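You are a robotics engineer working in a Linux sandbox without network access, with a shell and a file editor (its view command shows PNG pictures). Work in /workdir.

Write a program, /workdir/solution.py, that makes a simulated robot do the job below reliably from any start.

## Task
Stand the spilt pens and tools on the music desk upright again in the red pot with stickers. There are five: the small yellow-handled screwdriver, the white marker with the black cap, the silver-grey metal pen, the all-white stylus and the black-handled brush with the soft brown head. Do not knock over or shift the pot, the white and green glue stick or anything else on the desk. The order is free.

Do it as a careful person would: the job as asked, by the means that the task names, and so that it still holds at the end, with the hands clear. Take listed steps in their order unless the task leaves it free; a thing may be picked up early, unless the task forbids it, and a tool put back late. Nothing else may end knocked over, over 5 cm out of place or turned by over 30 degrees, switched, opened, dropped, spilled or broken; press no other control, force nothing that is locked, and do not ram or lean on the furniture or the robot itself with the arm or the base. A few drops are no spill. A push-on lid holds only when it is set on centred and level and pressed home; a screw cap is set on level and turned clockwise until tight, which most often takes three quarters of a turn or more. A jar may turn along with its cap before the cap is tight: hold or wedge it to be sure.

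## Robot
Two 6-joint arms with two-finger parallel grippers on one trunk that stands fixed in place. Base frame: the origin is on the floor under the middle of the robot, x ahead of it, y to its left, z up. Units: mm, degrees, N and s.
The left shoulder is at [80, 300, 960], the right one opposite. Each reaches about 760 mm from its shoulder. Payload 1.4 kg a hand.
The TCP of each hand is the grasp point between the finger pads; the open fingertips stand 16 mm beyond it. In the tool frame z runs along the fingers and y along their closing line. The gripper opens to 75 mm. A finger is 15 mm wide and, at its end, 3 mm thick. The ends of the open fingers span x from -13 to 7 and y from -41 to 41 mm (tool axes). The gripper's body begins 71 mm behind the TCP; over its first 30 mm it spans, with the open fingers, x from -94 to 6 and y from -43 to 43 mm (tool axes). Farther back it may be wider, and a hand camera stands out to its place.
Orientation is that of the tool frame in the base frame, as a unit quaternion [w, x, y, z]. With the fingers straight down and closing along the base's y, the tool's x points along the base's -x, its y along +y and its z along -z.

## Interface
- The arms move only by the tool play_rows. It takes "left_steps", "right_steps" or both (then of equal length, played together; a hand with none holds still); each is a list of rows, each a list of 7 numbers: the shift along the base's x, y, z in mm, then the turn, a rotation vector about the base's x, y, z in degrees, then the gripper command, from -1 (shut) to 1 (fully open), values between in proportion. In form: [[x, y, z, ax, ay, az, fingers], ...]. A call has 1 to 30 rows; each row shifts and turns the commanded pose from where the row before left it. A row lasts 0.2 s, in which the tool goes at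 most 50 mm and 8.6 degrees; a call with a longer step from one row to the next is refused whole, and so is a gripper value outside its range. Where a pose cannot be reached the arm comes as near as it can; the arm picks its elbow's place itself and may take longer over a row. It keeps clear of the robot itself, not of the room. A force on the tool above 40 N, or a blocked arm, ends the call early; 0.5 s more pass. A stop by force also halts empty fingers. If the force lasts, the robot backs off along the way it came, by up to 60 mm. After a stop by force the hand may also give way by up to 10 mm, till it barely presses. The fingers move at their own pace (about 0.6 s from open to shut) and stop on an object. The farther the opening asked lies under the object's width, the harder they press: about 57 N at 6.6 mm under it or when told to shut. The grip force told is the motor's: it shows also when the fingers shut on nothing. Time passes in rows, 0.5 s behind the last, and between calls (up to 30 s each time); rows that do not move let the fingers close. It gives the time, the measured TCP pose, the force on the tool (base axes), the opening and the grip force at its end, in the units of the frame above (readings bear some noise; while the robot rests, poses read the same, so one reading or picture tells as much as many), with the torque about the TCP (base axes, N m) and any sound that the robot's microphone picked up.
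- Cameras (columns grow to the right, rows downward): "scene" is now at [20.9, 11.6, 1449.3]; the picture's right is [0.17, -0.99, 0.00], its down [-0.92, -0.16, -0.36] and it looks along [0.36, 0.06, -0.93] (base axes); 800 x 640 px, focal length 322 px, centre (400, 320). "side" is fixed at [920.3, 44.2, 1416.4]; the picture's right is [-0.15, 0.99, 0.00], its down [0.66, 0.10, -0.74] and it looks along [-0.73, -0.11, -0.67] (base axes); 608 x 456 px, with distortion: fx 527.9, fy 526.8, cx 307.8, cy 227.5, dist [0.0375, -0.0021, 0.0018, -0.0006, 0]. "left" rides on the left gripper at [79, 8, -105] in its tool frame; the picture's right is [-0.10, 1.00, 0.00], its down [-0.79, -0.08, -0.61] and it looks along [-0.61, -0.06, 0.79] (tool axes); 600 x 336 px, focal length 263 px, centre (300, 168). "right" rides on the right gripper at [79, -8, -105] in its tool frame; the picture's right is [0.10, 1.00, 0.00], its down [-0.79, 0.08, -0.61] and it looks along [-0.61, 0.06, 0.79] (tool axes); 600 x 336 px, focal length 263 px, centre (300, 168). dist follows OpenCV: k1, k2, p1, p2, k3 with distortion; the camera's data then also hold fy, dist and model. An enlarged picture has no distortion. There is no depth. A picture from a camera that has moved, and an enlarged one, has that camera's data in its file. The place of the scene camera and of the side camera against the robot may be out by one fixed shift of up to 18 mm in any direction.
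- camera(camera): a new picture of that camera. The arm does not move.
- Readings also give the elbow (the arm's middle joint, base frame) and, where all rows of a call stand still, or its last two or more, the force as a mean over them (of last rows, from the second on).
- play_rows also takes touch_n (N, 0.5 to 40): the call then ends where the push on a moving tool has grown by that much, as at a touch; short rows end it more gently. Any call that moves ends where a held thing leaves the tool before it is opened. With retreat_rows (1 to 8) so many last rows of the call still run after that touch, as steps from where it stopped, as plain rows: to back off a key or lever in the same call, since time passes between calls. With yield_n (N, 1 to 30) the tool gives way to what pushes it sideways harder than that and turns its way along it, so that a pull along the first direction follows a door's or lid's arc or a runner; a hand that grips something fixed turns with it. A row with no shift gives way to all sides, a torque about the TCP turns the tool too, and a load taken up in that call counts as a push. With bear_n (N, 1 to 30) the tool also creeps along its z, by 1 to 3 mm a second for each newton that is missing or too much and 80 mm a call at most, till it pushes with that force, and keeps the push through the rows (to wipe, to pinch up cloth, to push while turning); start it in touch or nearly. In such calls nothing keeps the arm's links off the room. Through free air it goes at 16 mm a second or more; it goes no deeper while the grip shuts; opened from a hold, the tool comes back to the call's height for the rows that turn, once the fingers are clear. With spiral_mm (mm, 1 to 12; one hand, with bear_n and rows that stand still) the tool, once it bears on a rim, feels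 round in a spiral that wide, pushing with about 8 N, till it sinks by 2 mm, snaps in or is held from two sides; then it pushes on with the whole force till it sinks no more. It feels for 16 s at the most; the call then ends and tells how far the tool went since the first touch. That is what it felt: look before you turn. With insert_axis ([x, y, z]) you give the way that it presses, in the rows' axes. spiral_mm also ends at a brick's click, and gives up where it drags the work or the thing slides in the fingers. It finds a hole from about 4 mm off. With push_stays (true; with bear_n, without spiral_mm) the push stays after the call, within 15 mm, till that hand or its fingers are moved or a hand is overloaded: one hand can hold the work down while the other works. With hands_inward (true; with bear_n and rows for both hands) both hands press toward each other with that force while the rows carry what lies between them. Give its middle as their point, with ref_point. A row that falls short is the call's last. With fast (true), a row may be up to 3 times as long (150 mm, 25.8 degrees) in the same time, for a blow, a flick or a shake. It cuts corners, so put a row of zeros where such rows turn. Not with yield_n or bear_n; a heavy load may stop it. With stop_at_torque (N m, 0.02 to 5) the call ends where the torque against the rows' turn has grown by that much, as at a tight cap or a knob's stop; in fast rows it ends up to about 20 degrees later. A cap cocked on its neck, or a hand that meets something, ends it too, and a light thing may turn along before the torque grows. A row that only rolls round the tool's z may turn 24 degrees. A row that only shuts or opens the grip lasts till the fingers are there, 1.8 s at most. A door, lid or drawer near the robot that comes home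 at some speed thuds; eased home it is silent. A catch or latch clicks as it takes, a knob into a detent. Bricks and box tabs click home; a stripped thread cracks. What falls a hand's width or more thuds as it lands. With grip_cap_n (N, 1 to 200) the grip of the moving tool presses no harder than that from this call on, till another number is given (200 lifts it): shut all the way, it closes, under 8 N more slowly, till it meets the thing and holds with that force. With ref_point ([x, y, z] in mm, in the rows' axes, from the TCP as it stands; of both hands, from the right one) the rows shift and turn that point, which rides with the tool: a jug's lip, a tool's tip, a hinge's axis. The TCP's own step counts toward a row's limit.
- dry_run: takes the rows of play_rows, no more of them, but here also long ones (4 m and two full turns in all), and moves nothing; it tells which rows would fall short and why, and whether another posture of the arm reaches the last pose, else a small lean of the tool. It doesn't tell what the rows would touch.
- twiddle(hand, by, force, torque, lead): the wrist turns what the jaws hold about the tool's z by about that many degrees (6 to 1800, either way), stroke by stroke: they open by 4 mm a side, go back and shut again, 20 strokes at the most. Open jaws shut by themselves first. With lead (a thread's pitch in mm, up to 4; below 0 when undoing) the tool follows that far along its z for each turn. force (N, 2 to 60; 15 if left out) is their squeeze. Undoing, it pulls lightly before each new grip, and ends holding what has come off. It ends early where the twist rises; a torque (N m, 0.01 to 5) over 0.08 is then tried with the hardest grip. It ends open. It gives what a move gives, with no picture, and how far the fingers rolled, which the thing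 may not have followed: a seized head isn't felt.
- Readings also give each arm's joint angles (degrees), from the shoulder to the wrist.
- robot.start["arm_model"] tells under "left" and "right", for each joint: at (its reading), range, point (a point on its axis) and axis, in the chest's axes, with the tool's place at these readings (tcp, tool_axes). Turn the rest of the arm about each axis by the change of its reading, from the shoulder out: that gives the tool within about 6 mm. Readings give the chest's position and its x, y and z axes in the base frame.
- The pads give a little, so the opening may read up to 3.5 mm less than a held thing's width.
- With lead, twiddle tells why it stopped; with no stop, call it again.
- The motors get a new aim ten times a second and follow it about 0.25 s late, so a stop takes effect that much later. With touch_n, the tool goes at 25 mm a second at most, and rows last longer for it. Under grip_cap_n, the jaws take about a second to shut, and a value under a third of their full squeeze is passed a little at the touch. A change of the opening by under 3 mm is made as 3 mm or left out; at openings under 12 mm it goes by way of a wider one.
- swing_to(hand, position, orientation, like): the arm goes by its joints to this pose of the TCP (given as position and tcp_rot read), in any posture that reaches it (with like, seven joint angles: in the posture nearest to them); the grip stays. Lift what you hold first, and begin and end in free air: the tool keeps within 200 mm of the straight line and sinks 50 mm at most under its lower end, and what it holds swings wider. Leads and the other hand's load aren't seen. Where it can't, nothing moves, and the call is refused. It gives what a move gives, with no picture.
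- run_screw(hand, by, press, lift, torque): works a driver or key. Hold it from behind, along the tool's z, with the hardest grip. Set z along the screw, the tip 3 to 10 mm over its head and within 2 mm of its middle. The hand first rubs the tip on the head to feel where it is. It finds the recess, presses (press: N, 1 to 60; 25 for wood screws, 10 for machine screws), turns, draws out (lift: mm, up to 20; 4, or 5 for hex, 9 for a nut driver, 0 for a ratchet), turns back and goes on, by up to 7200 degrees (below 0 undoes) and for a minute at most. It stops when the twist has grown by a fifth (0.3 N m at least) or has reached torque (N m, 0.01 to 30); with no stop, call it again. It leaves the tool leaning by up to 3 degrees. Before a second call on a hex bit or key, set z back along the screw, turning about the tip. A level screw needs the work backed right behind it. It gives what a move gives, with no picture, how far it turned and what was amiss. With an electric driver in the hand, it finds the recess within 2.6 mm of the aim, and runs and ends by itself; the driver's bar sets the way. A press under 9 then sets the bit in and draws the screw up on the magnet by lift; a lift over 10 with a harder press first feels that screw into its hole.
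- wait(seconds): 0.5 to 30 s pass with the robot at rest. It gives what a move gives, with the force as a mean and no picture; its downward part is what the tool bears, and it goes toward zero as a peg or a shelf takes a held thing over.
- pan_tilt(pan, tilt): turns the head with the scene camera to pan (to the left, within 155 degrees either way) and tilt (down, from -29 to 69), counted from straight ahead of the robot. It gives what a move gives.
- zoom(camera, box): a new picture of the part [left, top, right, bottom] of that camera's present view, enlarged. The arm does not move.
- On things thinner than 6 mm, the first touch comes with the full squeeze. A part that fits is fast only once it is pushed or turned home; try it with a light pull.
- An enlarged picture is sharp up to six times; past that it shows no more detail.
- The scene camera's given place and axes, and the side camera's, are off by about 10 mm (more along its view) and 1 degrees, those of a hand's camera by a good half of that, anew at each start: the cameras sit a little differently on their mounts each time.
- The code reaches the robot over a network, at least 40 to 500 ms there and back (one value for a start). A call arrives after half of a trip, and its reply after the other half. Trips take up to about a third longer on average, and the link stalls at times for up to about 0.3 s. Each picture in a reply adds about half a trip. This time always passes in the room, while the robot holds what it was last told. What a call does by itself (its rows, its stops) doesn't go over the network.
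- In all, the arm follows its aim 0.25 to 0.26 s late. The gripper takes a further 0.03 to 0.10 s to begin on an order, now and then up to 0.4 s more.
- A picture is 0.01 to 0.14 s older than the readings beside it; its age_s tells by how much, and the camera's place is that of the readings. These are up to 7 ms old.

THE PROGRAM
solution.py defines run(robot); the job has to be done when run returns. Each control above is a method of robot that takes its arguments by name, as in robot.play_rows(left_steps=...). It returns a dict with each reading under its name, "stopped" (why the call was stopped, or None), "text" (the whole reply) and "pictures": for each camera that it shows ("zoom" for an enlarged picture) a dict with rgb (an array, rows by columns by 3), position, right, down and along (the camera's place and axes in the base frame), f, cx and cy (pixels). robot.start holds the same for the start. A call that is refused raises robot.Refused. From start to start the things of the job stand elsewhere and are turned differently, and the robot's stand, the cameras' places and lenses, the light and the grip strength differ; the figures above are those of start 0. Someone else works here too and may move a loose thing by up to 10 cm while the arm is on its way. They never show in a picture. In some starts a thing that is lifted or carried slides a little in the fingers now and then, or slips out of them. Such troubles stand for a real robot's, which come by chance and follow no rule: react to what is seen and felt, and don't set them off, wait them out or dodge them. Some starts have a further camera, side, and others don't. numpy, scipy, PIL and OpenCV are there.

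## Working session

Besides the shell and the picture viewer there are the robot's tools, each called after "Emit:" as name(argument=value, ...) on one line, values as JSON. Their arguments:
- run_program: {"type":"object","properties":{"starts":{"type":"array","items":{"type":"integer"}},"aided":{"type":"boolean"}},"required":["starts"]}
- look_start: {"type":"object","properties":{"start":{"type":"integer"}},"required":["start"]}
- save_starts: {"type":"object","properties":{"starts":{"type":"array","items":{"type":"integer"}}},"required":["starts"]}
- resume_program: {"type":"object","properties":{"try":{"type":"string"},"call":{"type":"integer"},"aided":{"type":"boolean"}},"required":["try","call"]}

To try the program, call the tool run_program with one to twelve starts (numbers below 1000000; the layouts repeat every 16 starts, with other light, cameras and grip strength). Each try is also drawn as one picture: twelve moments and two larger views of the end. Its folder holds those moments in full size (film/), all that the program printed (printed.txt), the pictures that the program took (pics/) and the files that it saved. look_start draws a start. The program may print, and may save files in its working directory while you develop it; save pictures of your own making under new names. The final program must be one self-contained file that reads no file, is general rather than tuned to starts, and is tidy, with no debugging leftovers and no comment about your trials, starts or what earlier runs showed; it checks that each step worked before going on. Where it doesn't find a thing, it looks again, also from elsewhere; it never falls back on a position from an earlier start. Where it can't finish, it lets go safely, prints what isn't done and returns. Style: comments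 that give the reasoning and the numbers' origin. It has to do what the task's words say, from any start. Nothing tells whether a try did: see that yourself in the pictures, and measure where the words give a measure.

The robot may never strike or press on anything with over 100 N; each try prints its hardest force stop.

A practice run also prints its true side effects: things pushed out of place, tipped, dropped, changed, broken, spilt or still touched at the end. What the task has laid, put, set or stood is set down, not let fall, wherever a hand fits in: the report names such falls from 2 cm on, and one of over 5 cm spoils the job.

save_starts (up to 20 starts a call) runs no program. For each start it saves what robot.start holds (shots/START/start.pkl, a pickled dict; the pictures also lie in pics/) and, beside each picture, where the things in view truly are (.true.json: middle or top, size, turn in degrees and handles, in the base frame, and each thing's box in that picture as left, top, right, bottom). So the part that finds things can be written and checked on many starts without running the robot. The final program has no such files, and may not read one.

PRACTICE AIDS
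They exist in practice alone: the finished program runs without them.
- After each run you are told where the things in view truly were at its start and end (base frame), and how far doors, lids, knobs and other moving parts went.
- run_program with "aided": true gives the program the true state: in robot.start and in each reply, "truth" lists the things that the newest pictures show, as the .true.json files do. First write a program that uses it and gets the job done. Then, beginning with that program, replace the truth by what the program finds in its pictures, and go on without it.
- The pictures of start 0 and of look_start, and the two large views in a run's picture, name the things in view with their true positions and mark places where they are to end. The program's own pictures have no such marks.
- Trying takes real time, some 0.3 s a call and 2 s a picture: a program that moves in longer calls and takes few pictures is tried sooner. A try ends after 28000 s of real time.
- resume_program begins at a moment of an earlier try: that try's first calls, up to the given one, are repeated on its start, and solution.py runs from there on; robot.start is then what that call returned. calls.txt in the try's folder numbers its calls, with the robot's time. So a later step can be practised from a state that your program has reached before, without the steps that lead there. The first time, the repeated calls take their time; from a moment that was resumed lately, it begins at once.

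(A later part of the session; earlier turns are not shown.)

View /workdir/v.png

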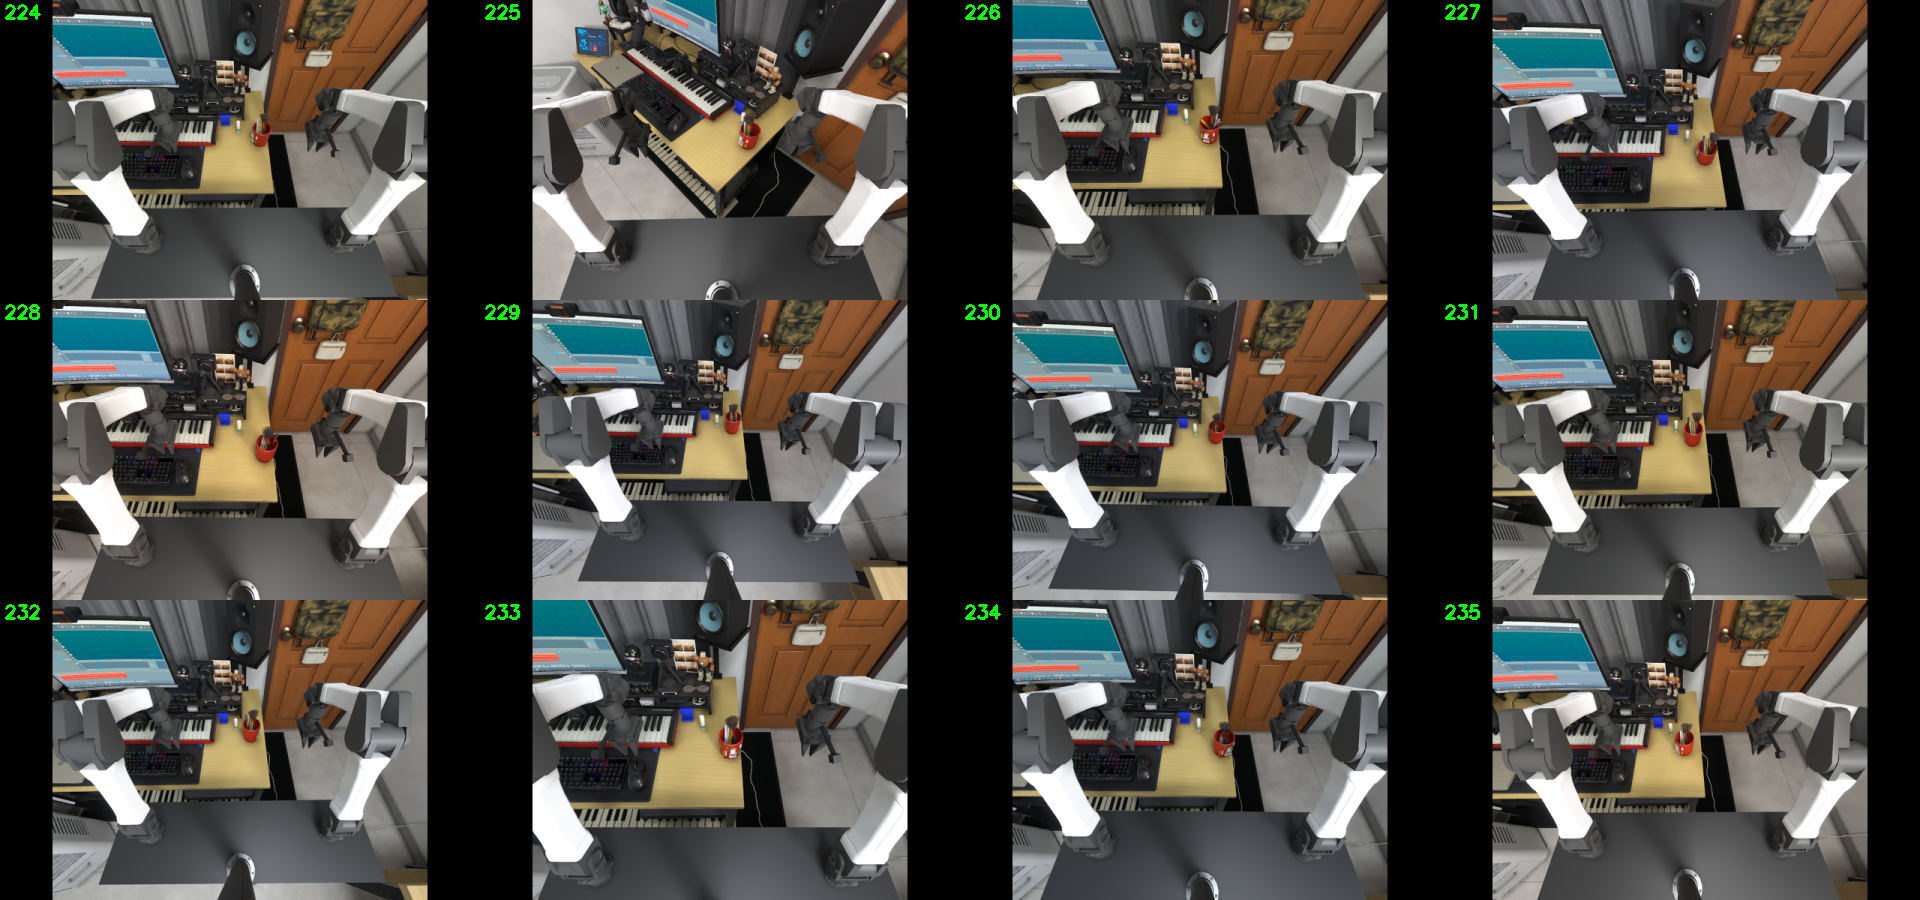

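View /workdir/runs/029_start234/film.png

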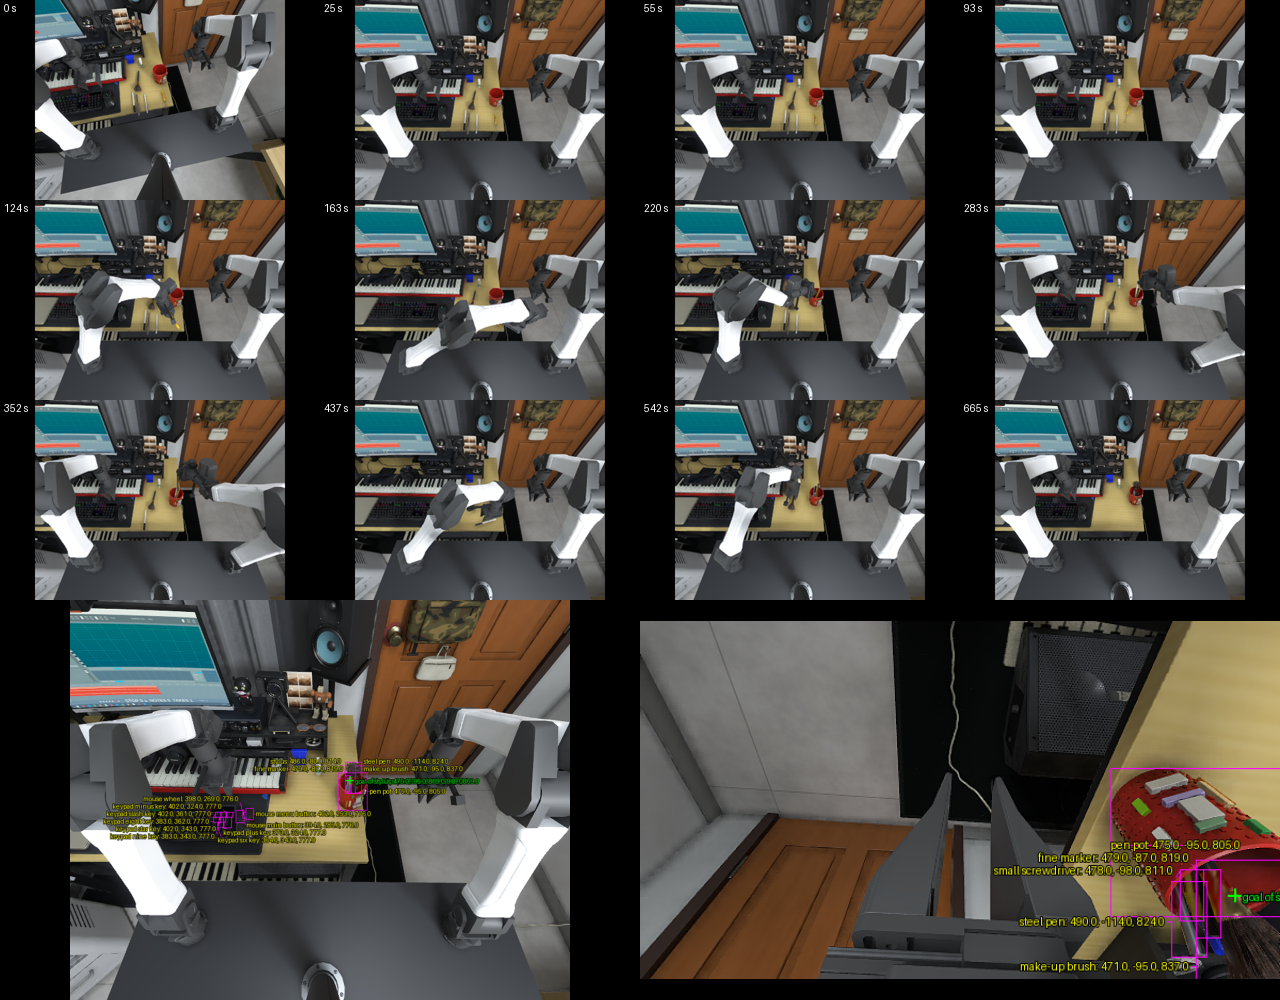

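Emit:
run_program(starts=[236,237,238,239,241,243,252,253,254,255,257,259])

```text
start 236: the program ran to its end; ended at 498 s after 317 calls; force stops 0; side effects: none; picture: runs/030_start236/film.png
truly, at the start (base frame, mm): make-up brush middle [516.0, 69.0, 766.0], turned 176.0 degrees; pen pot middle [504.0, -91.0, 805.0], turned -36.0 degrees; small screwdriver middle [295.0, -90.0, 756.0], turned -90.0 degrees; fine marker middle [320.0, 110.0, 756.0], turned -90.0 degrees; steel pen middle [297.0, 85.0, 755.0], turned -90.0 degrees; stylus middle [293.0, 33.0, 754.0], turned -90.0 degrees; mouse main button middle [394.0, 285.0, 776.0], slid to -0.0 (shut 0.0, open 1.0); keypad minus key middle [402.0, 324.0, 777.0], slid to -0.0 (shut 0.0, open 4.0); keypad plus key middle [373.0, 324.0, 777.0], slid to -0.0 (shut 0.0, open 4.0); mouse wheel middle [398.0, 269.0, 776.0], turned to -0.0 degrees (shut 0.0, open 360.0); keypad star key middle [402.0, 343.0, 777.0], slid to -0.0 (shut 0.0, open 4.0); keypad nine key middle [383.0, 343.0, 777.0], slid to -0.0 (shut 0.0, open 4.0); mouse menu button middle [402.0, 253.0, 776.0], slid to -0.0 (shut 0.0, open 1.0); keypad six key middle [364.0, 343.0, 777.0], slid to -0.0 (shut 0.0, open 4.0); keypad slash key middle [402.0, 361.0, 777.0], slid to -0.0 (shut 0.0, open 4.0); keypad eight key middle [383.0, 362.0, 777.0], slid to -0.0 (shut 0.0, open 4.0)
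truly, at the end (base frame, mm): make-up brush middle [439.0, -40.0, 838.0], turned 22.0 degrees; pen pot middle [434.0, -25.0, 805.0], turned -32.0 degrees; small screwdriver middle [435.0, -24.0, 809.0], turned -31.0 degrees; fine marker middle [444.0, -2.0, 821.0], turned -150.0 degrees; steel pen middle [451.0, -29.0, 822.0], turned -115.0 degrees; stylus middle [423.0, -36.0, 812.0], turned -25.0 degrees; mouse main button middle [394.0, 285.0, 776.0], slid to -0.0 (shut 0.0, open 1.0); keypad minus key middle [402.0, 324.0, 777.0], slid to -0.0 (shut 0.0, open 4.0); keypad plus key middle [373.0, 324.0, 777.0], slid to -0.0 (shut 0.0, open 4.0); mouse wheel middle [398.0, 269.0, 776.0], turned to -0.0 degrees (shut 0.0, open 360.0); keypad star key middle [402.0, 343.0, 777.0], slid to -0.0 (shut 0.0, open 4.0); keypad nine key middle [383.0, 343.0, 777.0], slid to -0.0 (shut 0.0, open 4.0); mouse menu button middle [402.0, 253.0, 776.0], slid to -0.0 (shut 0.0, open 1.0); keypad six key middle [364.0, 343.0, 777.0], slid to -0.0 (shut 0.0, open 4.0); keypad slash key middle [402.0, 361.0, 777.0], slid to -0.0 (shut 0.0, open 4.0); keypad eight key middle [383.0, 362.0, 777.0], slid to -0.0 (shut 0.0, open 4.0)
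truly, parts that move: mouse main button slides from 0 (shut) to 1 (open) mm: -0 at the start, -0 to -0 on the way, -0 at the end; keypad minus key slides from 0 (shut) to 4 (open) mm: -0 at the start, -0 to -0 on the way, -0 at the end; keypad plus key slides from 0 (shut) to 4 (open) mm: -0 at the start, -0 to -0 on the way, -0 at the end; mouse wheel turns from 0 (shut) to 360 (open) degrees: -0 at the start, -0 to -0 on the way, -0 at the end; keypad star key slides from 0 (shut) to 4 (open) mm: -0 at the start, -0 to -0 on the way, -0 at the end; keypad nine key slides from 0 (shut) to 4 (open) mm: -0 at the start, -0 to -0 on the way, -0 at the end; mouse menu button slides from 0 (shut) to 1 (open) mm: -0 at the start, -0 to -0 on the way, -0 at the end; keypad six key slides from 0 (shut) to 4 (open) mm: -0 at the start, -0 to -0 on the way, -0 at the end
All five stand in the pot.

start 237: the program ran to its end; ended at 386 s after 256 calls; force stops 0; side effects: none; picture: runs/030_start237/film.png
truly, at the start (base frame, mm): make-up brush middle [490.0, 80.0, 766.0], turned -90.0 degrees; pen pot middle [583.0, -57.0, 805.0], turned 102.0 degrees; small screwdriver middle [295.0, -90.0, 756.0], turned -90.0 degrees; fine marker middle [320.0, 110.0, 756.0], turned -90.0 degrees; steel pen middle [297.0, 85.0, 755.0], turned -90.0 degrees; stylus middle [293.0, 33.0, 754.0], turned -90.0 degrees; mouse main button middle [394.0, 285.0, 776.0], slid to -0.0 (shut 0.0, open 1.0); keypad minus key middle [402.0, 324.0, 777.0], slid to -0.0 (shut 0.0, open 4.0); mouse wheel middle [398.0, 269.0, 776.0], turned to -0.0 degrees (shut 0.0, open 360.0); keypad plus key middle [373.0, 324.0, 777.0], slid to -0.0 (shut 0.0, open 4.0); keypad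 star key middle [402.0, 343.0, 777.0], slid to -0.0 (shut 0.0, open 4.0); keypad nine key middle [383.0, 343.0, 777.0], slid to -0.0 (shut 0.0, open 4.0); mouse menu button middle [402.0, 253.0, 776.0], slid to -0.0 (shut 0.0, open 1.0); keypad six key middle [364.0, 343.0, 777.0], slid to -0.0 (shut 0.0, open 4.0); keypad slash key middle [402.0, 361.0, 777.0], slid to -0.0 (shut 0.0, open 4.0); keypad eight key middle [383.0, 362.0, 777.0], slid to -0.0 (shut 0.0, open 4.0)
truly, at the end (base frame, mm): make-up brush middle [586.0, -70.0, 837.0], turned 15.0 degrees; pen pot middle [583.0, -57.0, 805.0], turned 102.0 degrees; small screwdriver middle [584.0, -56.0, 810.0], turned -73.0 degrees; fine marker middle [599.0, -67.0, 821.0], turned -116.0 degrees; steel pen middle [595.0, -38.0, 822.0], turned -141.0 degrees; stylus middle [591.0, -47.0, 813.0], turned -136.0 degrees; mouse main button middle [394.0, 285.0, 776.0], slid to -0.0 (shut 0.0, open 1.0); keypad minus key middle [402.0, 324.0, 777.0], slid to -0.0 (shut 0.0, open 4.0); mouse wheel middle [398.0, 269.0, 776.0], turned to -0.0 degrees (shut 0.0, open 360.0); keypad plus key middle [373.0, 324.0, 777.0], slid to -0.0 (shut 0.0, open 4.0); keypad star key middle [402.0, 343.0, 777.0], slid to -0.0 (shut 0.0, open 4.0); keypad nine key middle [383.0, 343.0, 777.0], slid to -0.0 (shut 0.0, open 4.0); mouse menu button middle [402.0, 253.0, 776.0], slid to -0.0 (shut 0.0, open 1.0); keypad six key middle [364.0, 343.0, 777.0], slid to -0.0 (shut 0.0, open 4.0); keypad slash key middle [402.0, 361.0, 777.0], slid to -0.0 (shut 0.0, open 4.0); keypad eight key middle [383.0, 362.0, 777.0], slid to -0.0 (shut 0.0, open 4.0)
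truly, parts that move: mouse main button slides from 0 (shut) to 1 (open) mm: -0 at the start, -0 to -0 on the way, -0 at the end; keypad minus key slides from 0 (shut) to 4 (open) mm: -0 at the start, -0 to -0 on the way, -0 at the end; mouse wheel turns from 0 (shut) to 360 (open) degrees: -0 at the start, -0 to -0 on the way, -0 at the end; keypad plus key slides from 0 (shut) to 4 (open) mm: -0 at the start, -0 to -0 on the way, -0 at the end; keypad star key slides from 0 (shut) to 4 (open) mm: -0 at the start, -0 to -0 on the way, -0 at the end; keypad nine key slides from 0 (shut) to 4 (open) mm: -0 at the start, -0 to -0 on the way, -0 at the end; mouse menu button slides from 0 (shut) to 1 (open) mm: -0 at the start, -0 to -0 on the way, -0 at the end; keypad six key slides from 0 (shut) to 4 (open) mm: -0 at the start, -0 to -0 on the way, -0 at the end
All five stand in the pot.

start 238: the program ran to its end; ended at 491 s after 255 calls; force stops 0; side effects: none; picture: runs/030_start238/film.png
truly, at the start (base frame, mm): make-up brush middle [551.0, 94.0, 766.0], turned 10.0 degrees; pen pot middle [531.0, -83.0, 805.0], turned -121.0 degrees; small screwdriver middle [345.0, -90.0, 756.0], turned -90.0 degrees; fine marker middle [370.0, 110.0, 756.0], turned -90.0 degrees; steel pen middle [347.0, 85.0, 755.0], turned -90.0 degrees; stylus middle [343.0, 33.0, 754.0], turned -90.0 degrees; keypad enter key middle [385.0, 324.0, 777.0], slid to -0.0 (shut 0.0, open 4.0); keypad plus key middle [423.0, 324.0, 777.0], slid to -0.0 (shut 0.0, open 4.0); keypad three key middle [395.0, 343.0, 777.0], slid to -0.0 (shut 0.0, open 4.0); keypad six key middle [414.0, 343.0, 777.0], slid to -0.0 (shut 0.0, open 4.0); keypad dot key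 middle [376.0, 343.0, 777.0], slid to -0.0 (shut 0.0, open 4.0); mouse main button middle [444.0, 285.0, 776.0], slid to -0.0 (shut 0.0, open 1.0); keypad nine key middle [433.0, 343.0, 777.0], slid to -0.0 (shut 0.0, open 4.0); keypad minus key middle [452.0, 324.0, 777.0], slid to -0.0 (shut 0.0, open 4.0); mouse wheel middle [448.0, 269.0, 776.0], turned to -0.0 degrees (shut 0.0, open 360.0); keypad two key middle [395.0, 362.0, 777.0], slid to -0.0 (shut 0.0, open 4.0)
truly, at the end (base frame, mm): make-up brush middle [540.0, -91.0, 837.0], turned 28.0 degrees; pen pot middle [534.0, -82.0, 805.0], turned -120.0 degrees; small screwdriver middle [535.0, -80.0, 810.0], turned -18.0 degrees; fine marker middle [553.0, -87.0, 821.0], turned -126.0 degrees; steel pen middle [542.0, -60.0, 823.0], turned -141.0 degrees; stylus middle [536.0, -70.0, 812.0], turned -145.0 degrees; keypad enter key middle [385.0, 324.0, 777.0], slid to -0.0 (shut 0.0, open 4.0); keypad plus key middle [423.0, 324.0, 777.0], slid to -0.0 (shut 0.0, open 4.0); keypad three key middle [395.0, 343.0, 777.0], slid to -0.0 (shut 0.0, open 4.0); mouse main button middle [444.0, 285.0, 776.0], slid to -0.0 (shut 0.0, open 1.0); keypad six key middle [414.0, 343.0, 777.0], slid to -0.0 (shut 0.0, open 4.0); keypad dot key middle [376.0, 343.0, 777.0], slid to -0.0 (shut 0.0, open 4.0); keypad nine key middle [433.0, 343.0, 777.0], slid to -0.0 (shut 0.0, open 4.0); mouse wheel middle [448.0, 269.0, 776.0], turned to -0.0 degrees (shut 0.0, open 360.0); keypad minus key middle [452.0, 324.0, 777.0], slid to -0.0 (shut 0.0, open 4.0); computer mouse middle [417.0, 261.0, 772.0], turned -76.0 degrees
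truly, parts that move: keypad enter key slides from 0 (shut) to 4 (open) mm: -0 at the start, -0 to -0 on the way, -0 at the end; keypad plus key slides from 0 (shut) to 4 (open) mm: -0 at the start, -0 to -0 on the way, -0 at the end; keypad three key slides from 0 (shut) to 4 (open) mm: -0 at the start, -0 to -0 on the way, -0 at the end; keypad six key slides from 0 (shut) to 4 (open) mm: -0 at the start, -0 to -0 on the way, -0 at the end; keypad dot key slides from 0 (shut) to 4 (open) mm: -0 at the start, -0 to -0 on the way, -0 at the end; mouse main button slides from 0 (shut) to 1 (open) mm: -0 at the start, -0 to -0 on the way, -0 at the end; keypad nine key slides from 0 (shut) to 4 (open) mm: -0 at the start, -0 to -0 on the way, -0 at the end; keypad minus key slides from 0 (shut) to 4 (open) mm: -0 at the start, -0 to -0 on the way, -0 at the end
All five stand in the pot.

start 239: the program ran to its end; ended at 471 s after 310 calls; force stops 0; side effects: none; picture: runs/030_start239/film.png
truly, at the start (base frame, mm): make-up brush middle [388.0, -9.0, 766.0], turned -6.0 degrees; pen pot middle [453.0, -104.0, 805.0], turned -8.0 degrees; small screwdriver middle [295.0, -90.0, 756.0], turned -90.0 degrees; fine marker middle [320.0, 110.0, 756.0], turned -90.0 degrees; steel pen middle [297.0, 85.0, 755.0], turned -90.0 degrees; stylus middle [293.0, 33.0, 754.0], turned -90.0 degrees; keypad minus key middle [402.0, 324.0, 777.0], slid to -0.0 (shut 0.0, open 4.0); mouse main button middle [394.0, 285.0, 776.0], slid to -0.0 (shut 0.0, open 1.0); keypad plus key middle [373.0, 324.0, 777.0], slid to -0.0 (shut 0.0, open 4.0); mouse wheel middle [398.0, 269.0, 776.0], turned to -0.0 degrees (shut 0.0, open 360.0); keypad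 star key middle [402.0, 343.0, 777.0], slid to -0.0 (shut 0.0, open 4.0); keypad nine key middle [383.0, 343.0, 777.0], slid to -0.0 (shut 0.0, open 4.0); mouse menu button middle [402.0, 253.0, 776.0], slid to -0.0 (shut 0.0, open 1.0); keypad six key middle [364.0, 343.0, 777.0], slid to -0.0 (shut 0.0, open 4.0); keypad slash key middle [402.0, 361.0, 777.0], slid to -0.0 (shut 0.0, open 4.0); keypad eight key middle [383.0, 362.0, 777.0], slid to -0.0 (shut 0.0, open 4.0)
truly, at the end (base frame, mm): make-up brush middle [455.0, -84.0, 833.0], turned 18.0 degrees; pen pot middle [455.0, -105.0, 805.0], turned -8.0 degrees; small screwdriver middle [470.0, -106.0, 813.0], turned -29.0 degrees; fine marker middle [461.0, -105.0, 822.0], turned -154.0 degrees; steel pen middle [471.0, -89.0, 822.0], turned -134.0 degrees; stylus middle [463.0, -96.0, 812.0], turned -56.0 degrees; mouse main button middle [394.0, 285.0, 776.0], slid to -0.0 (shut 0.0, open 1.0); keypad minus key middle [402.0, 324.0, 777.0], slid to -0.0 (shut 0.0, open 4.0); keypad plus key middle [373.0, 324.0, 777.0], slid to -0.0 (shut 0.0, open 4.0); mouse wheel middle [398.0, 269.0, 776.0], turned to -0.0 degrees (shut 0.0, open 360.0); keypad star key middle [402.0, 343.0, 777.0], slid to -0.0 (shut 0.0, open 4.0); keypad nine key middle [383.0, 343.0, 777.0], slid to -0.0 (shut 0.0, open 4.0); mouse menu button middle [402.0, 253.0, 776.0], slid to -0.0 (shut 0.0, open 1.0); keypad six key middle [364.0, 343.0, 777.0], slid to -0.0 (shut 0.0, open 4.0); keypad slash key middle [402.0, 361.0, 777.0], slid to -0.0 (shut 0.0, open 4.0); keypad eight key middle [383.0, 362.0, 777.0], slid to -0.0 (shut 0.0, open 4.0)
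truly, parts that move: keypad minus key slides from 0 (shut) to 4 (open) mm: -0 at the start, -0 to -0 on the way, -0 at the end; mouse main button slides from 0 (shut) to 1 (open) mm: -0 at the start, -0 to -0 on the way, -0 at the end; keypad plus key slides from 0 (shut) to 4 (open) mm: -0 at the start, -0 to -0 on the way, -0 at the end; mouse wheel turns from 0 (shut) to 360 (open) degrees: -0 at the start, -0 to -0 on the way, -0 at the end; keypad star key slides from 0 (shut) to 4 (open) mm: -0 at the start, -0 to -0 on the way, -0 at the end; keypad nine key slides from 0 (shut) to 4 (open) mm: -0 at the start, -0 to -0 on the way, -0 at the end; mouse menu button slides from 0 (shut) to 1 (open) mm: -0 at the start, -0 to -0 on the way, -0 at the end; keypad six key slides from 0 (shut) to 4 (open) mm: -0 at the start, -0 to -0 on the way, -0 at the end
All five stand in the pot.

start 241: the program ran to its end; ended at 624 s after 323 calls; force stops 0; side effects: none; picture: runs/030_start241/film.png
truly, at the start (base frame, mm): make-up brush middle [558.0, -35.0, 766.0], turned 132.0 degrees; pen pot middle [532.0, -144.0, 805.0], turned -148.0 degrees; small screwdriver middle [357.0, 11.0, 756.0], turned -135.0 degrees; fine marker middle [516.0, 134.0, 756.0], turned -135.0 degrees; steel pen middle [482.0, 133.0, 755.0], turned -135.0 degrees; stylus middle [442.0, 99.0, 754.0], turned -135.0 degrees; computer mouse middle [656.0, 208.0, 772.0], turned -121.0 degrees; keypad enter key middle [678.0, 275.0, 777.0], slid to -0.0 (shut 0.0, open 4.0); keypad dot key middle [685.0, 295.0, 777.0], slid to -0.0 (shut 0.0, open 4.0); glue stick cap middle [651.0, -127.0, 823.0], turned -135.0 degrees; keypad three key middle [699.0,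 282.0, 777.0], slid to -0.0 (shut 0.0, open 4.0); mouse menu button middle [675.0, 177.0, 776.0], slid to -0.0 (shut 0.0, open 1.0); glue stick middle [651.0, -127.0, 780.0], turned -135.0 degrees; mouse wheel middle [684.0, 191.0, 776.0], turned to -0.0 degrees (shut 0.0, open 360.0); keypad zero key middle [706.0, 315.0, 777.0], slid to -0.0 (shut 0.0, open 4.0); mouse main button middle [692.0, 206.0, 776.0], slid to -0.0 (shut 0.0, open 1.0)
truly, at the end (base frame, mm): make-up brush middle [536.0, -154.0, 837.0], turned 37.0 degrees; pen pot middle [531.0, -144.0, 805.0], turned -148.0 degrees; small screwdriver middle [530.0, -136.0, 810.0], turned -42.0 degrees; fine marker middle [541.0, -144.0, 817.0], turned 97.0 degrees; steel pen middle [534.0, -124.0, 821.0], turned -151.0 degrees; stylus middle [510.0, -120.0, 822.0], turned 128.0 degrees; computer mouse middle [656.0, 208.0, 772.0], turned -121.0 degrees; keypad enter key middle [678.0, 275.0, 777.0], slid to -0.0 (shut 0.0, open 4.0); keypad dot key middle [685.0, 295.0, 777.0], slid to -0.0 (shut 0.0, open 4.0); glue stick cap middle [651.0, -127.0, 823.0], turned -135.0 degrees; keypad three key middle [699.0, 282.0, 777.0], slid to -0.0 (shut 0.0, open 4.0); mouse menu button middle [675.0, 177.0, 776.0], slid to -0.0 (shut 0.0, open 1.0); mouse wheel middle [684.0, 191.0, 776.0], turned to -0.0 degrees (shut 0.0, open 360.0); glue stick middle [651.0, -127.0, 780.0], turned -135.0 degrees; keypad zero key middle [706.0, 315.0, 777.0], slid to -0.0 (shut 0.0, open 4.0); mouse main button middle [692.0, 206.0, 776.0], slid to -0.0 (shut 0.0, open 1.0)
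truly, parts that move: keypad enter key slides from 0 (shut) to 4 (open) mm: -0 at the start, -0 to -0 on the way, -0 at the end; keypad dot key slides from 0 (shut) to 4 (open) mm: -0 at the start, -0 to -0 on the way, -0 at the end; keypad three key slides from 0 (shut) to 4 (open) mm: -0 at the start, -0 to -0 on the way, -0 at the end; mouse menu button slides from 0 (shut) to 1 (open) mm: -0 at the start, -0 to -0 on the way, -0 at the end; mouse wheel turns from 0 (shut) to 360 (open) degrees: -0 at the start, -0 to -0 on the way, -0 at the end; keypad zero key slides from 0 (shut) to 4 (open) mm: -0 at the start, -0 to -0 on the way, -0 at the end; mouse main button slides from 0 (shut) to 1 (open) mm: -0 at the start, -0 to -0 on the way, -0 at the end; keypad plus key slides from 0 (shut) to 4 (open) mm: -0 at the start, -0 to -0 on the way, -0 at the end
screwdriver: it is no longer where it was
All five stand in the pot.

start 243: the program ran to its end; ended at 455 s after 295 calls; force stops 0; side effects: none; picture: runs/030_start243/film.png
truly, at the start (base frame, mm): make-up brush middle [491.0, 29.0, 766.0], turned -169.0 degrees; pen pot middle [381.0, -112.0, 805.0], turned 158.0 degrees; small screwdriver middle [245.0, -140.0, 756.0], turned -90.0 degrees; fine marker middle [270.0, 60.0, 756.0], turned -90.0 degrees; steel pen middle [247.0, 35.0, 755.0], turned -90.0 degrees; stylus middle [243.0, -17.0, 754.0], turned -90.0 degrees; keypad star key middle [352.0, 293.0, 777.0], slid to -0.0 (shut 0.0, open 4.0); keypad slash key middle [352.0, 311.0, 777.0], slid to -0.0 (shut 0.0, open 4.0); keypad minus key middle [352.0, 274.0, 777.0], slid to -0.0 (shut 0.0, open 4.0); keypad number-lock key middle [352.0, 330.0, 777.0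], slid to -0.0 (shut 0.0, open 4.0); pause key middle [379.0, 354.0, 777.0], slid to -0.0 (shut 0.0, open 4.0); keypad nine key middle [333.0, 293.0, 777.0], slid to -0.0 (shut 0.0, open 4.0); keypad eight key middle [333.0, 312.0, 777.0], slid to -0.0 (shut 0.0, open 4.0); page-up key middle [352.0, 354.0, 777.0], slid to -0.0 (shut 0.0, open 4.0); keypad seven key middle [333.0, 331.0, 777.0], slid to -0.0 (shut 0.0, open 4.0); scroll key middle [379.0, 373.0, 777.0], slid to -0.0 (shut 0.0, open 4.0)
truly, at the end (base frame, mm): make-up brush middle [381.0, -116.0, 837.0], turned 3.0 degrees; pen pot middle [375.0, -111.0, 805.0], turned 155.0 degrees; small screwdriver middle [378.0, -104.0, 810.0], turned -92.0 degrees; fine marker middle [387.0, -95.0, 819.0], turned -146.0 degrees; steel pen middle [388.0, -130.0, 822.0], turned -37.0 degrees; stylus middle [366.0, -99.0, 812.0], turned -58.0 degrees; keypad star key middle [352.0, 293.0, 777.0], slid to -0.0 (shut 0.0, open 4.0); keypad slash key middle [352.0, 311.0, 777.0], slid to -0.0 (shut 0.0, open 4.0); keypad minus key middle [352.0, 274.0, 777.0], slid to -0.0 (shut 0.0, open 4.0); keypad number-lock key middle [352.0, 330.0, 777.0], slid to -0.0 (shut 0.0, open 4.0); pause key middle [379.0, 354.0, 777.0], slid to -0.0 (shut 0.0, open 4.0); keypad nine key middle [333.0, 293.0, 777.0], slid to -0.0 (shut 0.0, open 4.0); keypad eight key middle [333.0, 312.0, 777.0], slid to -0.0 (shut 0.0, open 4.0); keypad seven key middle [333.0, 331.0, 777.0], slid to -0.0 (shut 0.0, open 4.0); page-up key middle [352.0, 354.0, 777.0], slid to -0.0 (shut 0.0, open 4.0); mouse cord middle [421.0, 301.0, 755.0]
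truly, parts that move: keypad star key slides from 0 (shut) to 4 (open) mm: -0 at the start, -0 to -0 on the way, -0 at the end; keypad slash key slides from 0 (shut) to 4 (open) mm: -0 at the start, -0 to -0 on the way, -0 at the end; keypad minus key slides from 0 (shut) to 4 (open) mm: -0 at the start, -0 to -0 on the way, -0 at the end; keypad number-lock key slides from 0 (shut) to 4 (open) mm: -0 at the start, -0 to -0 on the way, -0 at the end; pause key slides from 0 (shut) to 4 (open) mm: -0 at the start, -0 to -0 on the way, -0 at the end; keypad nine key slides from 0 (shut) to 4 (open) mm: -0 at the start, -0 to -0 on the way, -0 at the end; keypad eight key slides from 0 (shut) to 4 (open) mm: -0 at the start, -0 to -0 on the way, -0 at the end; page-up key slides from 0 (shut) to 4 (open) mm: -0 at the start, -0 to -0 on the way, -0 at the end
All five stand in the pot.

start 252: the program ran to its end; ended at 452 s after 260 calls; force stops 0; side effects: none; picture: runs/030_start252/film.png
truly, at the start (base frame, mm): make-up brush middle [516.0, 69.0, 766.0], turned 176.0 degrees; pen pot middle [504.0, -91.0, 805.0], turned -36.0 degrees; small screwdriver middle [295.0, -90.0, 756.0], turned -90.0 degrees; fine marker middle [320.0, 110.0, 756.0], turned -90.0 degrees; steel pen middle [297.0, 85.0, 755.0], turned -90.0 degrees; stylus middle [293.0, 33.0, 754.0], turned -90.0 degrees; keypad minus key middle [402.0, 324.0, 777.0], slid to -0.0 (shut 0.0, open 4.0); mouse main button middle [394.0, 285.0, 776.0], slid to -0.0 (shut 0.0, open 1.0); keypad plus key middle [373.0, 324.0, 777.0], slid to -0.0 (shut 0.0, open 4.0); mouse wheel middle [398.0, 269.0, 776.0], turned to -0.0 degrees (shut 0.0, open 360.0); keypad star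 key middle [402.0, 343.0, 777.0], slid to -0.0 (shut 0.0, open 4.0); keypad nine key middle [383.0, 343.0, 777.0], slid to -0.0 (shut 0.0, open 4.0); mouse menu button middle [402.0, 253.0, 776.0], slid to -0.0 (shut 0.0, open 1.0); keypad six key middle [364.0, 343.0, 777.0], slid to -0.0 (shut 0.0, open 4.0); keypad slash key middle [402.0, 361.0, 777.0], slid to -0.0 (shut 0.0, open 4.0); keypad eight key middle [383.0, 362.0, 777.0], slid to -0.0 (shut 0.0, open 4.0)
truly, at the end (base frame, mm): make-up brush middle [508.0, -102.0, 837.0], turned 17.0 degrees; pen pot middle [506.0, -91.0, 805.0], turned -37.0 degrees; small screwdriver middle [507.0, -87.0, 810.0], turned -14.0 degrees; fine marker middle [519.0, -99.0, 820.0], turned -144.0 degrees; steel pen middle [521.0, -69.0, 824.0], turned -150.0 degrees; stylus middle [512.0, -78.0, 812.0], turned -141.0 degrees; mouse main button middle [394.0, 285.0, 776.0], slid to -0.0 (shut 0.0, open 1.0); keypad minus key middle [402.0, 324.0, 777.0], slid to -0.0 (shut 0.0, open 4.0); keypad plus key middle [373.0, 324.0, 777.0], slid to -0.0 (shut 0.0, open 4.0); mouse wheel middle [398.0, 269.0, 776.0], turned to -0.0 degrees (shut 0.0, open 360.0); keypad star key middle [402.0, 343.0, 777.0], slid to -0.0 (shut 0.0, open 4.0); keypad nine key middle [383.0, 343.0, 777.0], slid to -0.0 (shut 0.0, open 4.0); mouse menu button middle [402.0, 253.0, 776.0], slid to -0.0 (shut 0.0, open 1.0); keypad six key middle [364.0, 343.0, 777.0], slid to -0.0 (shut 0.0, open 4.0); keypad slash key middle [402.0, 361.0, 777.0], slid to -0.0 (shut 0.0, open 4.0); keypad eight key middle [383.0, 362.0, 777.0], slid to -0.0 (shut 0.0, open 4.0)
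truly, parts that move: keypad minus key slides from 0 (shut) to 4 (open) mm: -0 at the start, -0 to -0 on the way, -0 at the end; mouse main button slides from 0 (shut) to 1 (open) mm: -0 at the start, -0 to -0 on the way, -0 at the end; keypad plus key slides from 0 (shut) to 4 (open) mm: -0 at the start, -0 to -0 on the way, -0 at the end; mouse wheel turns from 0 (shut) to 360 (open) degrees: -0 at the start, -0 to -0 on the way, -0 at the end; keypad star key slides from 0 (shut) to 4 (open) mm: -0 at the start, -0 to -0 on the way, -0 at the end; keypad nine key slides from 0 (shut) to 4 (open) mm: -0 at the start, -0 to -0 on the way, -0 at the end; mouse menu button slides from 0 (shut) to 1 (open) mm: -0 at the start, -0 to -0 on the way, -0 at the end; keypad six key slides from 0 (shut) to 4 (open) mm: -0 at the start, -0 to -0 on the way, -0 at the end
All five stand in the pot.

start 253: the program ran to its end; ended at 423 s after 273 calls; force stops 0; side effects: none; picture: runs/030_start253/film.png
truly, at the start (base frame, mm): make-up brush middle [490.0, 80.0, 766.0], turned -90.0 degrees; pen pot middle [583.0, -57.0, 805.0], turned 102.0 degrees; small screwdriver middle [295.0, -90.0, 756.0], turned -90.0 degrees; fine marker middle [320.0, 110.0, 756.0], turned -90.0 degrees; steel pen middle [297.0, 85.0, 755.0], turned -90.0 degrees; stylus middle [293.0, 33.0, 754.0], turned -90.0 degrees; mouse main button middle [394.0, 285.0, 776.0], slid to -0.0 (shut 0.0, open 1.0); keypad minus key middle [402.0, 324.0, 777.0], slid to -0.0 (shut 0.0, open 4.0); mouse wheel middle [398.0, 269.0, 776.0], turned to -0.0 degrees (shut 0.0, open 360.0); keypad plus key middle [373.0, 324.0, 777.0], slid to -0.0 (shut 0.0, open 4.0); keypad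 star key middle [402.0, 343.0, 777.0], slid to -0.0 (shut 0.0, open 4.0); keypad nine key middle [383.0, 343.0, 777.0], slid to -0.0 (shut 0.0, open 4.0); mouse menu button middle [402.0, 253.0, 776.0], slid to -0.0 (shut 0.0, open 1.0); keypad six key middle [364.0, 343.0, 777.0], slid to -0.0 (shut 0.0, open 4.0); keypad slash key middle [402.0, 361.0, 777.0], slid to -0.0 (shut 0.0, open 4.0); keypad eight key middle [383.0, 362.0, 777.0], slid to -0.0 (shut 0.0, open 4.0)
truly, at the end (base frame, mm): make-up brush middle [585.0, -63.0, 836.0], turned 16.0 degrees; pen pot middle [583.0, -57.0, 805.0], turned 102.0 degrees; small screwdriver middle [584.0, -56.0, 809.0], turned -50.0 degrees; fine marker middle [597.0, -75.0, 820.0], turned -94.0 degrees; steel pen middle [594.0, -37.0, 822.0], turned -170.0 degrees; stylus middle [587.0, -45.0, 812.0], turned -134.0 degrees; mouse main button middle [394.0, 285.0, 776.0], slid to -0.0 (shut 0.0, open 1.0); keypad minus key middle [402.0, 324.0, 777.0], slid to -0.0 (shut 0.0, open 4.0); mouse wheel middle [398.0, 269.0, 776.0], turned to -0.0 degrees (shut 0.0, open 360.0); keypad plus key middle [373.0, 324.0, 777.0], slid to -0.0 (shut 0.0, open 4.0); keypad star key middle [402.0, 343.0, 777.0], slid to -0.0 (shut 0.0, open 4.0); mouse menu button middle [402.0, 253.0, 776.0], slid to -0.0 (shut 0.0, open 1.0); keypad nine key middle [383.0, 343.0, 777.0], slid to -0.0 (shut 0.0, open 4.0); keypad six key middle [364.0, 343.0, 777.0], slid to -0.0 (shut 0.0, open 4.0); keypad slash key middle [402.0, 361.0, 777.0], slid to -0.0 (shut 0.0, open 4.0); keypad eight key middle [383.0, 362.0, 777.0], slid to -0.0 (shut 0.0, open 4.0)
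truly, parts that move: mouse main button slides from 0 (shut) to 1 (open) mm: -0 at the start, -0 to -0 on the way, -0 at the end; keypad minus key slides from 0 (shut) to 4 (open) mm: -0 at the start, -0 to -0 on the way, -0 at the end; mouse wheel turns from 0 (shut) to 360 (open) degrees: -0 at the start, -0 to -0 on the way, -0 at the end; keypad plus key slides from 0 (shut) to 4 (open) mm: -0 at the start, -0 to -0 on the way, -0 at the end; keypad star key slides from 0 (shut) to 4 (open) mm: -0 at the start, -0 to -0 on the way, -0 at the end; keypad nine key slides from 0 (shut) to 4 (open) mm: -0 at the start, -0 to -0 on the way, -0 at the end; mouse menu button slides from 0 (shut) to 1 (open) mm: -0 at the start, -0 to -0 on the way, -0 at the end; keypad six key slides from 0 (shut) to 4 (open) mm: -0 at the start, -0 to -0 on the way, -0 at the end
All five stand in the pot.

start 254: the program ran to its end; ended at 528 s after 332 calls; force stops 0; side effects: none; picture: runs/030_start254/film.png
truly, at the start (base frame, mm): make-up brush middle [551.0, 94.0, 766.0], turned 10.0 degrees; pen pot middle [531.0, -83.0, 805.0], turned -121.0 degrees; small screwdriver middle [345.0, -90.0, 756.0], turned -90.0 degrees; fine marker middle [370.0, 110.0, 756.0], turned -90.0 degrees; steel pen middle [347.0, 85.0, 755.0], turned -90.0 degrees; stylus middle [343.0, 33.0, 754.0], turned -90.0 degrees; keypad enter key middle [385.0, 324.0, 777.0], slid to -0.0 (shut 0.0, open 4.0); keypad plus key middle [423.0, 324.0, 777.0], slid to -0.0 (shut 0.0, open 4.0); keypad three key middle [395.0, 343.0, 777.0], slid to -0.0 (shut 0.0, open 4.0); keypad six key middle [414.0, 343.0, 777.0], slid to -0.0 (shut 0.0, open 4.0); keypad dot key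 middle [376.0, 343.0, 777.0], slid to -0.0 (shut 0.0, open 4.0); mouse main button middle [444.0, 285.0, 776.0], slid to -0.0 (shut 0.0, open 1.0); keypad nine key middle [433.0, 343.0, 777.0], slid to -0.0 (shut 0.0, open 4.0); keypad two key middle [395.0, 362.0, 777.0], slid to -0.0 (shut 0.0, open 4.0); keypad minus key middle [452.0, 324.0, 777.0], slid to -0.0 (shut 0.0, open 4.0); keypad five key middle [414.0, 362.0, 777.0], slid to -0.0 (shut 0.0, open 4.0)
truly, at the end (base frame, mm): make-up brush middle [531.0, -93.0, 837.0], turned 8.0 degrees; pen pot middle [531.0, -84.0, 805.0], turned -121.0 degrees; small screwdriver middle [532.0, -82.0, 810.0], turned -127.0 degrees; fine marker middle [542.0, -104.0, 820.0], turned -127.0 degrees; steel pen middle [546.0, -66.0, 822.0], turned -160.0 degrees; stylus middle [538.0, -73.0, 812.0], turned -68.0 degrees; keypad enter key middle [385.0, 324.0, 777.0], slid to -0.0 (shut 0.0, open 4.0); keypad plus key middle [423.0, 324.0, 777.0], slid to -0.0 (shut 0.0, open 4.0); keypad three key middle [395.0, 343.0, 777.0], slid to -0.0 (shut 0.0, open 4.0); keypad six key middle [414.0, 343.0, 777.0], slid to -0.0 (shut 0.0, open 4.0); keypad dot key middle [376.0, 343.0, 777.0], slid to -0.0 (shut 0.0, open 4.0); mouse main button middle [444.0, 285.0, 776.0], slid to -0.0 (shut 0.0, open 1.0); keypad nine key middle [433.0, 343.0, 777.0], slid to -0.0 (shut 0.0, open 4.0); keypad two key middle [395.0, 362.0, 777.0], slid to -0.0 (shut 0.0, open 4.0); keypad minus key middle [452.0, 324.0, 777.0], slid to -0.0 (shut 0.0, open 4.0); keypad five key middle [414.0, 362.0, 777.0], slid to -0.0 (shut 0.0, open 4.0)
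truly, parts that move: keypad enter key slides from 0 (shut) to 4 (open) mm: -0 at the start, -0 to -0 on the way, -0 at the end; keypad plus key slides from 0 (shut) to 4 (open) mm: -0 at the start, -0 to -0 on the way, -0 at the end; keypad three key slides from 0 (shut) to 4 (open) mm: -0 at the start, -0 to -0 on the way, -0 at the end; keypad six key slides from 0 (shut) to 4 (open) mm: -0 at the start, -0 to -0 on the way, -0 at the end; keypad dot key slides from 0 (shut) to 4 (open) mm: -0 at the start, -0 to -0 on the way, -0 at the end; mouse main button slides from 0 (shut) to 1 (open) mm: -0 at the start, -0 to -0 on the way, -0 at the end; keypad nine key slides from 0 (shut) to 4 (open) mm: -0 at the start, -0 to -0 on the way, -0 at the end; keypad two key slides from 0 (shut) to 4 (open) mm: -0 at the start, -0 to -0 on the way, -0 at the end
stylus: it is not seen over the pot
All five stand in the pot.

start 255: the program ran to its end; ended at 442 s after 285 calls; force stops 0; side effects: none; picture: runs/030_start255/film.png
truly, at the start (base frame, mm): make-up brush middle [388.0, -9.0, 766.0], turned -6.0 degrees; pen pot middle [453.0, -104.0, 805.0], turned -8.0 degrees; small screwdriver middle [295.0, -90.0, 756.0], turned -90.0 degrees; fine marker middle [320.0, 110.0, 756.0], turned -90.0 degrees; steel pen middle [297.0, 85.0, 755.0], turned -90.0 degrees; stylus middle [293.0, 33.0, 754.0], turned -90.0 degrees; keypad minus key middle [402.0, 324.0, 777.0], slid to -0.0 (shut 0.0, open 4.0); mouse main button middle [394.0, 285.0, 776.0], slid to -0.0 (shut 0.0, open 1.0); keypad plus key middle [373.0, 324.0, 777.0], slid to -0.0 (shut 0.0, open 4.0); mouse wheel middle [398.0, 269.0, 776.0], turned to -0.0 degrees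 (shut 0.0, open 360.0); keypad star key middle [402.0, 343.0, 777.0], slid to -0.0 (shut 0.0, open 4.0); keypad nine key middle [383.0, 343.0, 777.0], slid to -0.0 (shut 0.0, open 4.0); mouse menu button middle [402.0, 253.0, 776.0], slid to -0.0 (shut 0.0, open 1.0); keypad six key middle [364.0, 343.0, 777.0], slid to -0.0 (shut 0.0, open 4.0); keypad slash key middle [402.0, 361.0, 777.0], slid to -0.0 (shut 0.0, open 4.0); keypad eight key middle [383.0, 362.0, 777.0], slid to -0.0 (shut 0.0, open 4.0)
truly, at the end (base frame, mm): make-up brush middle [470.0, -104.0, 837.0], turned 37.0 degrees; pen pot middle [457.0, -102.0, 805.0], turned -12.0 degrees; small screwdriver middle [475.0, -98.0, 812.0], turned -110.0 degrees; fine marker middle [459.0, -128.0, 821.0], turned -149.0 degrees; steel pen middle [468.0, -95.0, 821.0], turned -166.0 degrees; stylus middle [472.0, -87.0, 814.0], turned -84.0 degrees; mouse main button middle [394.0, 285.0, 776.0], slid to -0.0 (shut 0.0, open 1.0); keypad minus key middle [402.0, 324.0, 777.0], slid to -0.0 (shut 0.0, open 4.0); keypad plus key middle [373.0, 324.0, 777.0], slid to -0.0 (shut 0.0, open 4.0); mouse wheel middle [398.0, 269.0, 776.0], turned to -0.0 degrees (shut 0.0, open 360.0); keypad star key middle [402.0, 343.0, 777.0], slid to -0.0 (shut 0.0, open 4.0); keypad nine key middle [383.0, 343.0, 777.0], slid to -0.0 (shut 0.0, open 4.0); mouse menu button middle [402.0, 253.0, 776.0], slid to -0.0 (shut 0.0, open 1.0); keypad six key middle [364.0, 343.0, 777.0], slid to -0.0 (shut 0.0, open 4.0); keypad slash key middle [402.0, 361.0, 777.0], slid to -0.0 (shut 0.0, open 4.0); keypad eight key middle [383.0, 362.0, 777.0], slid to -0.0 (shut 0.0, open 4.0)
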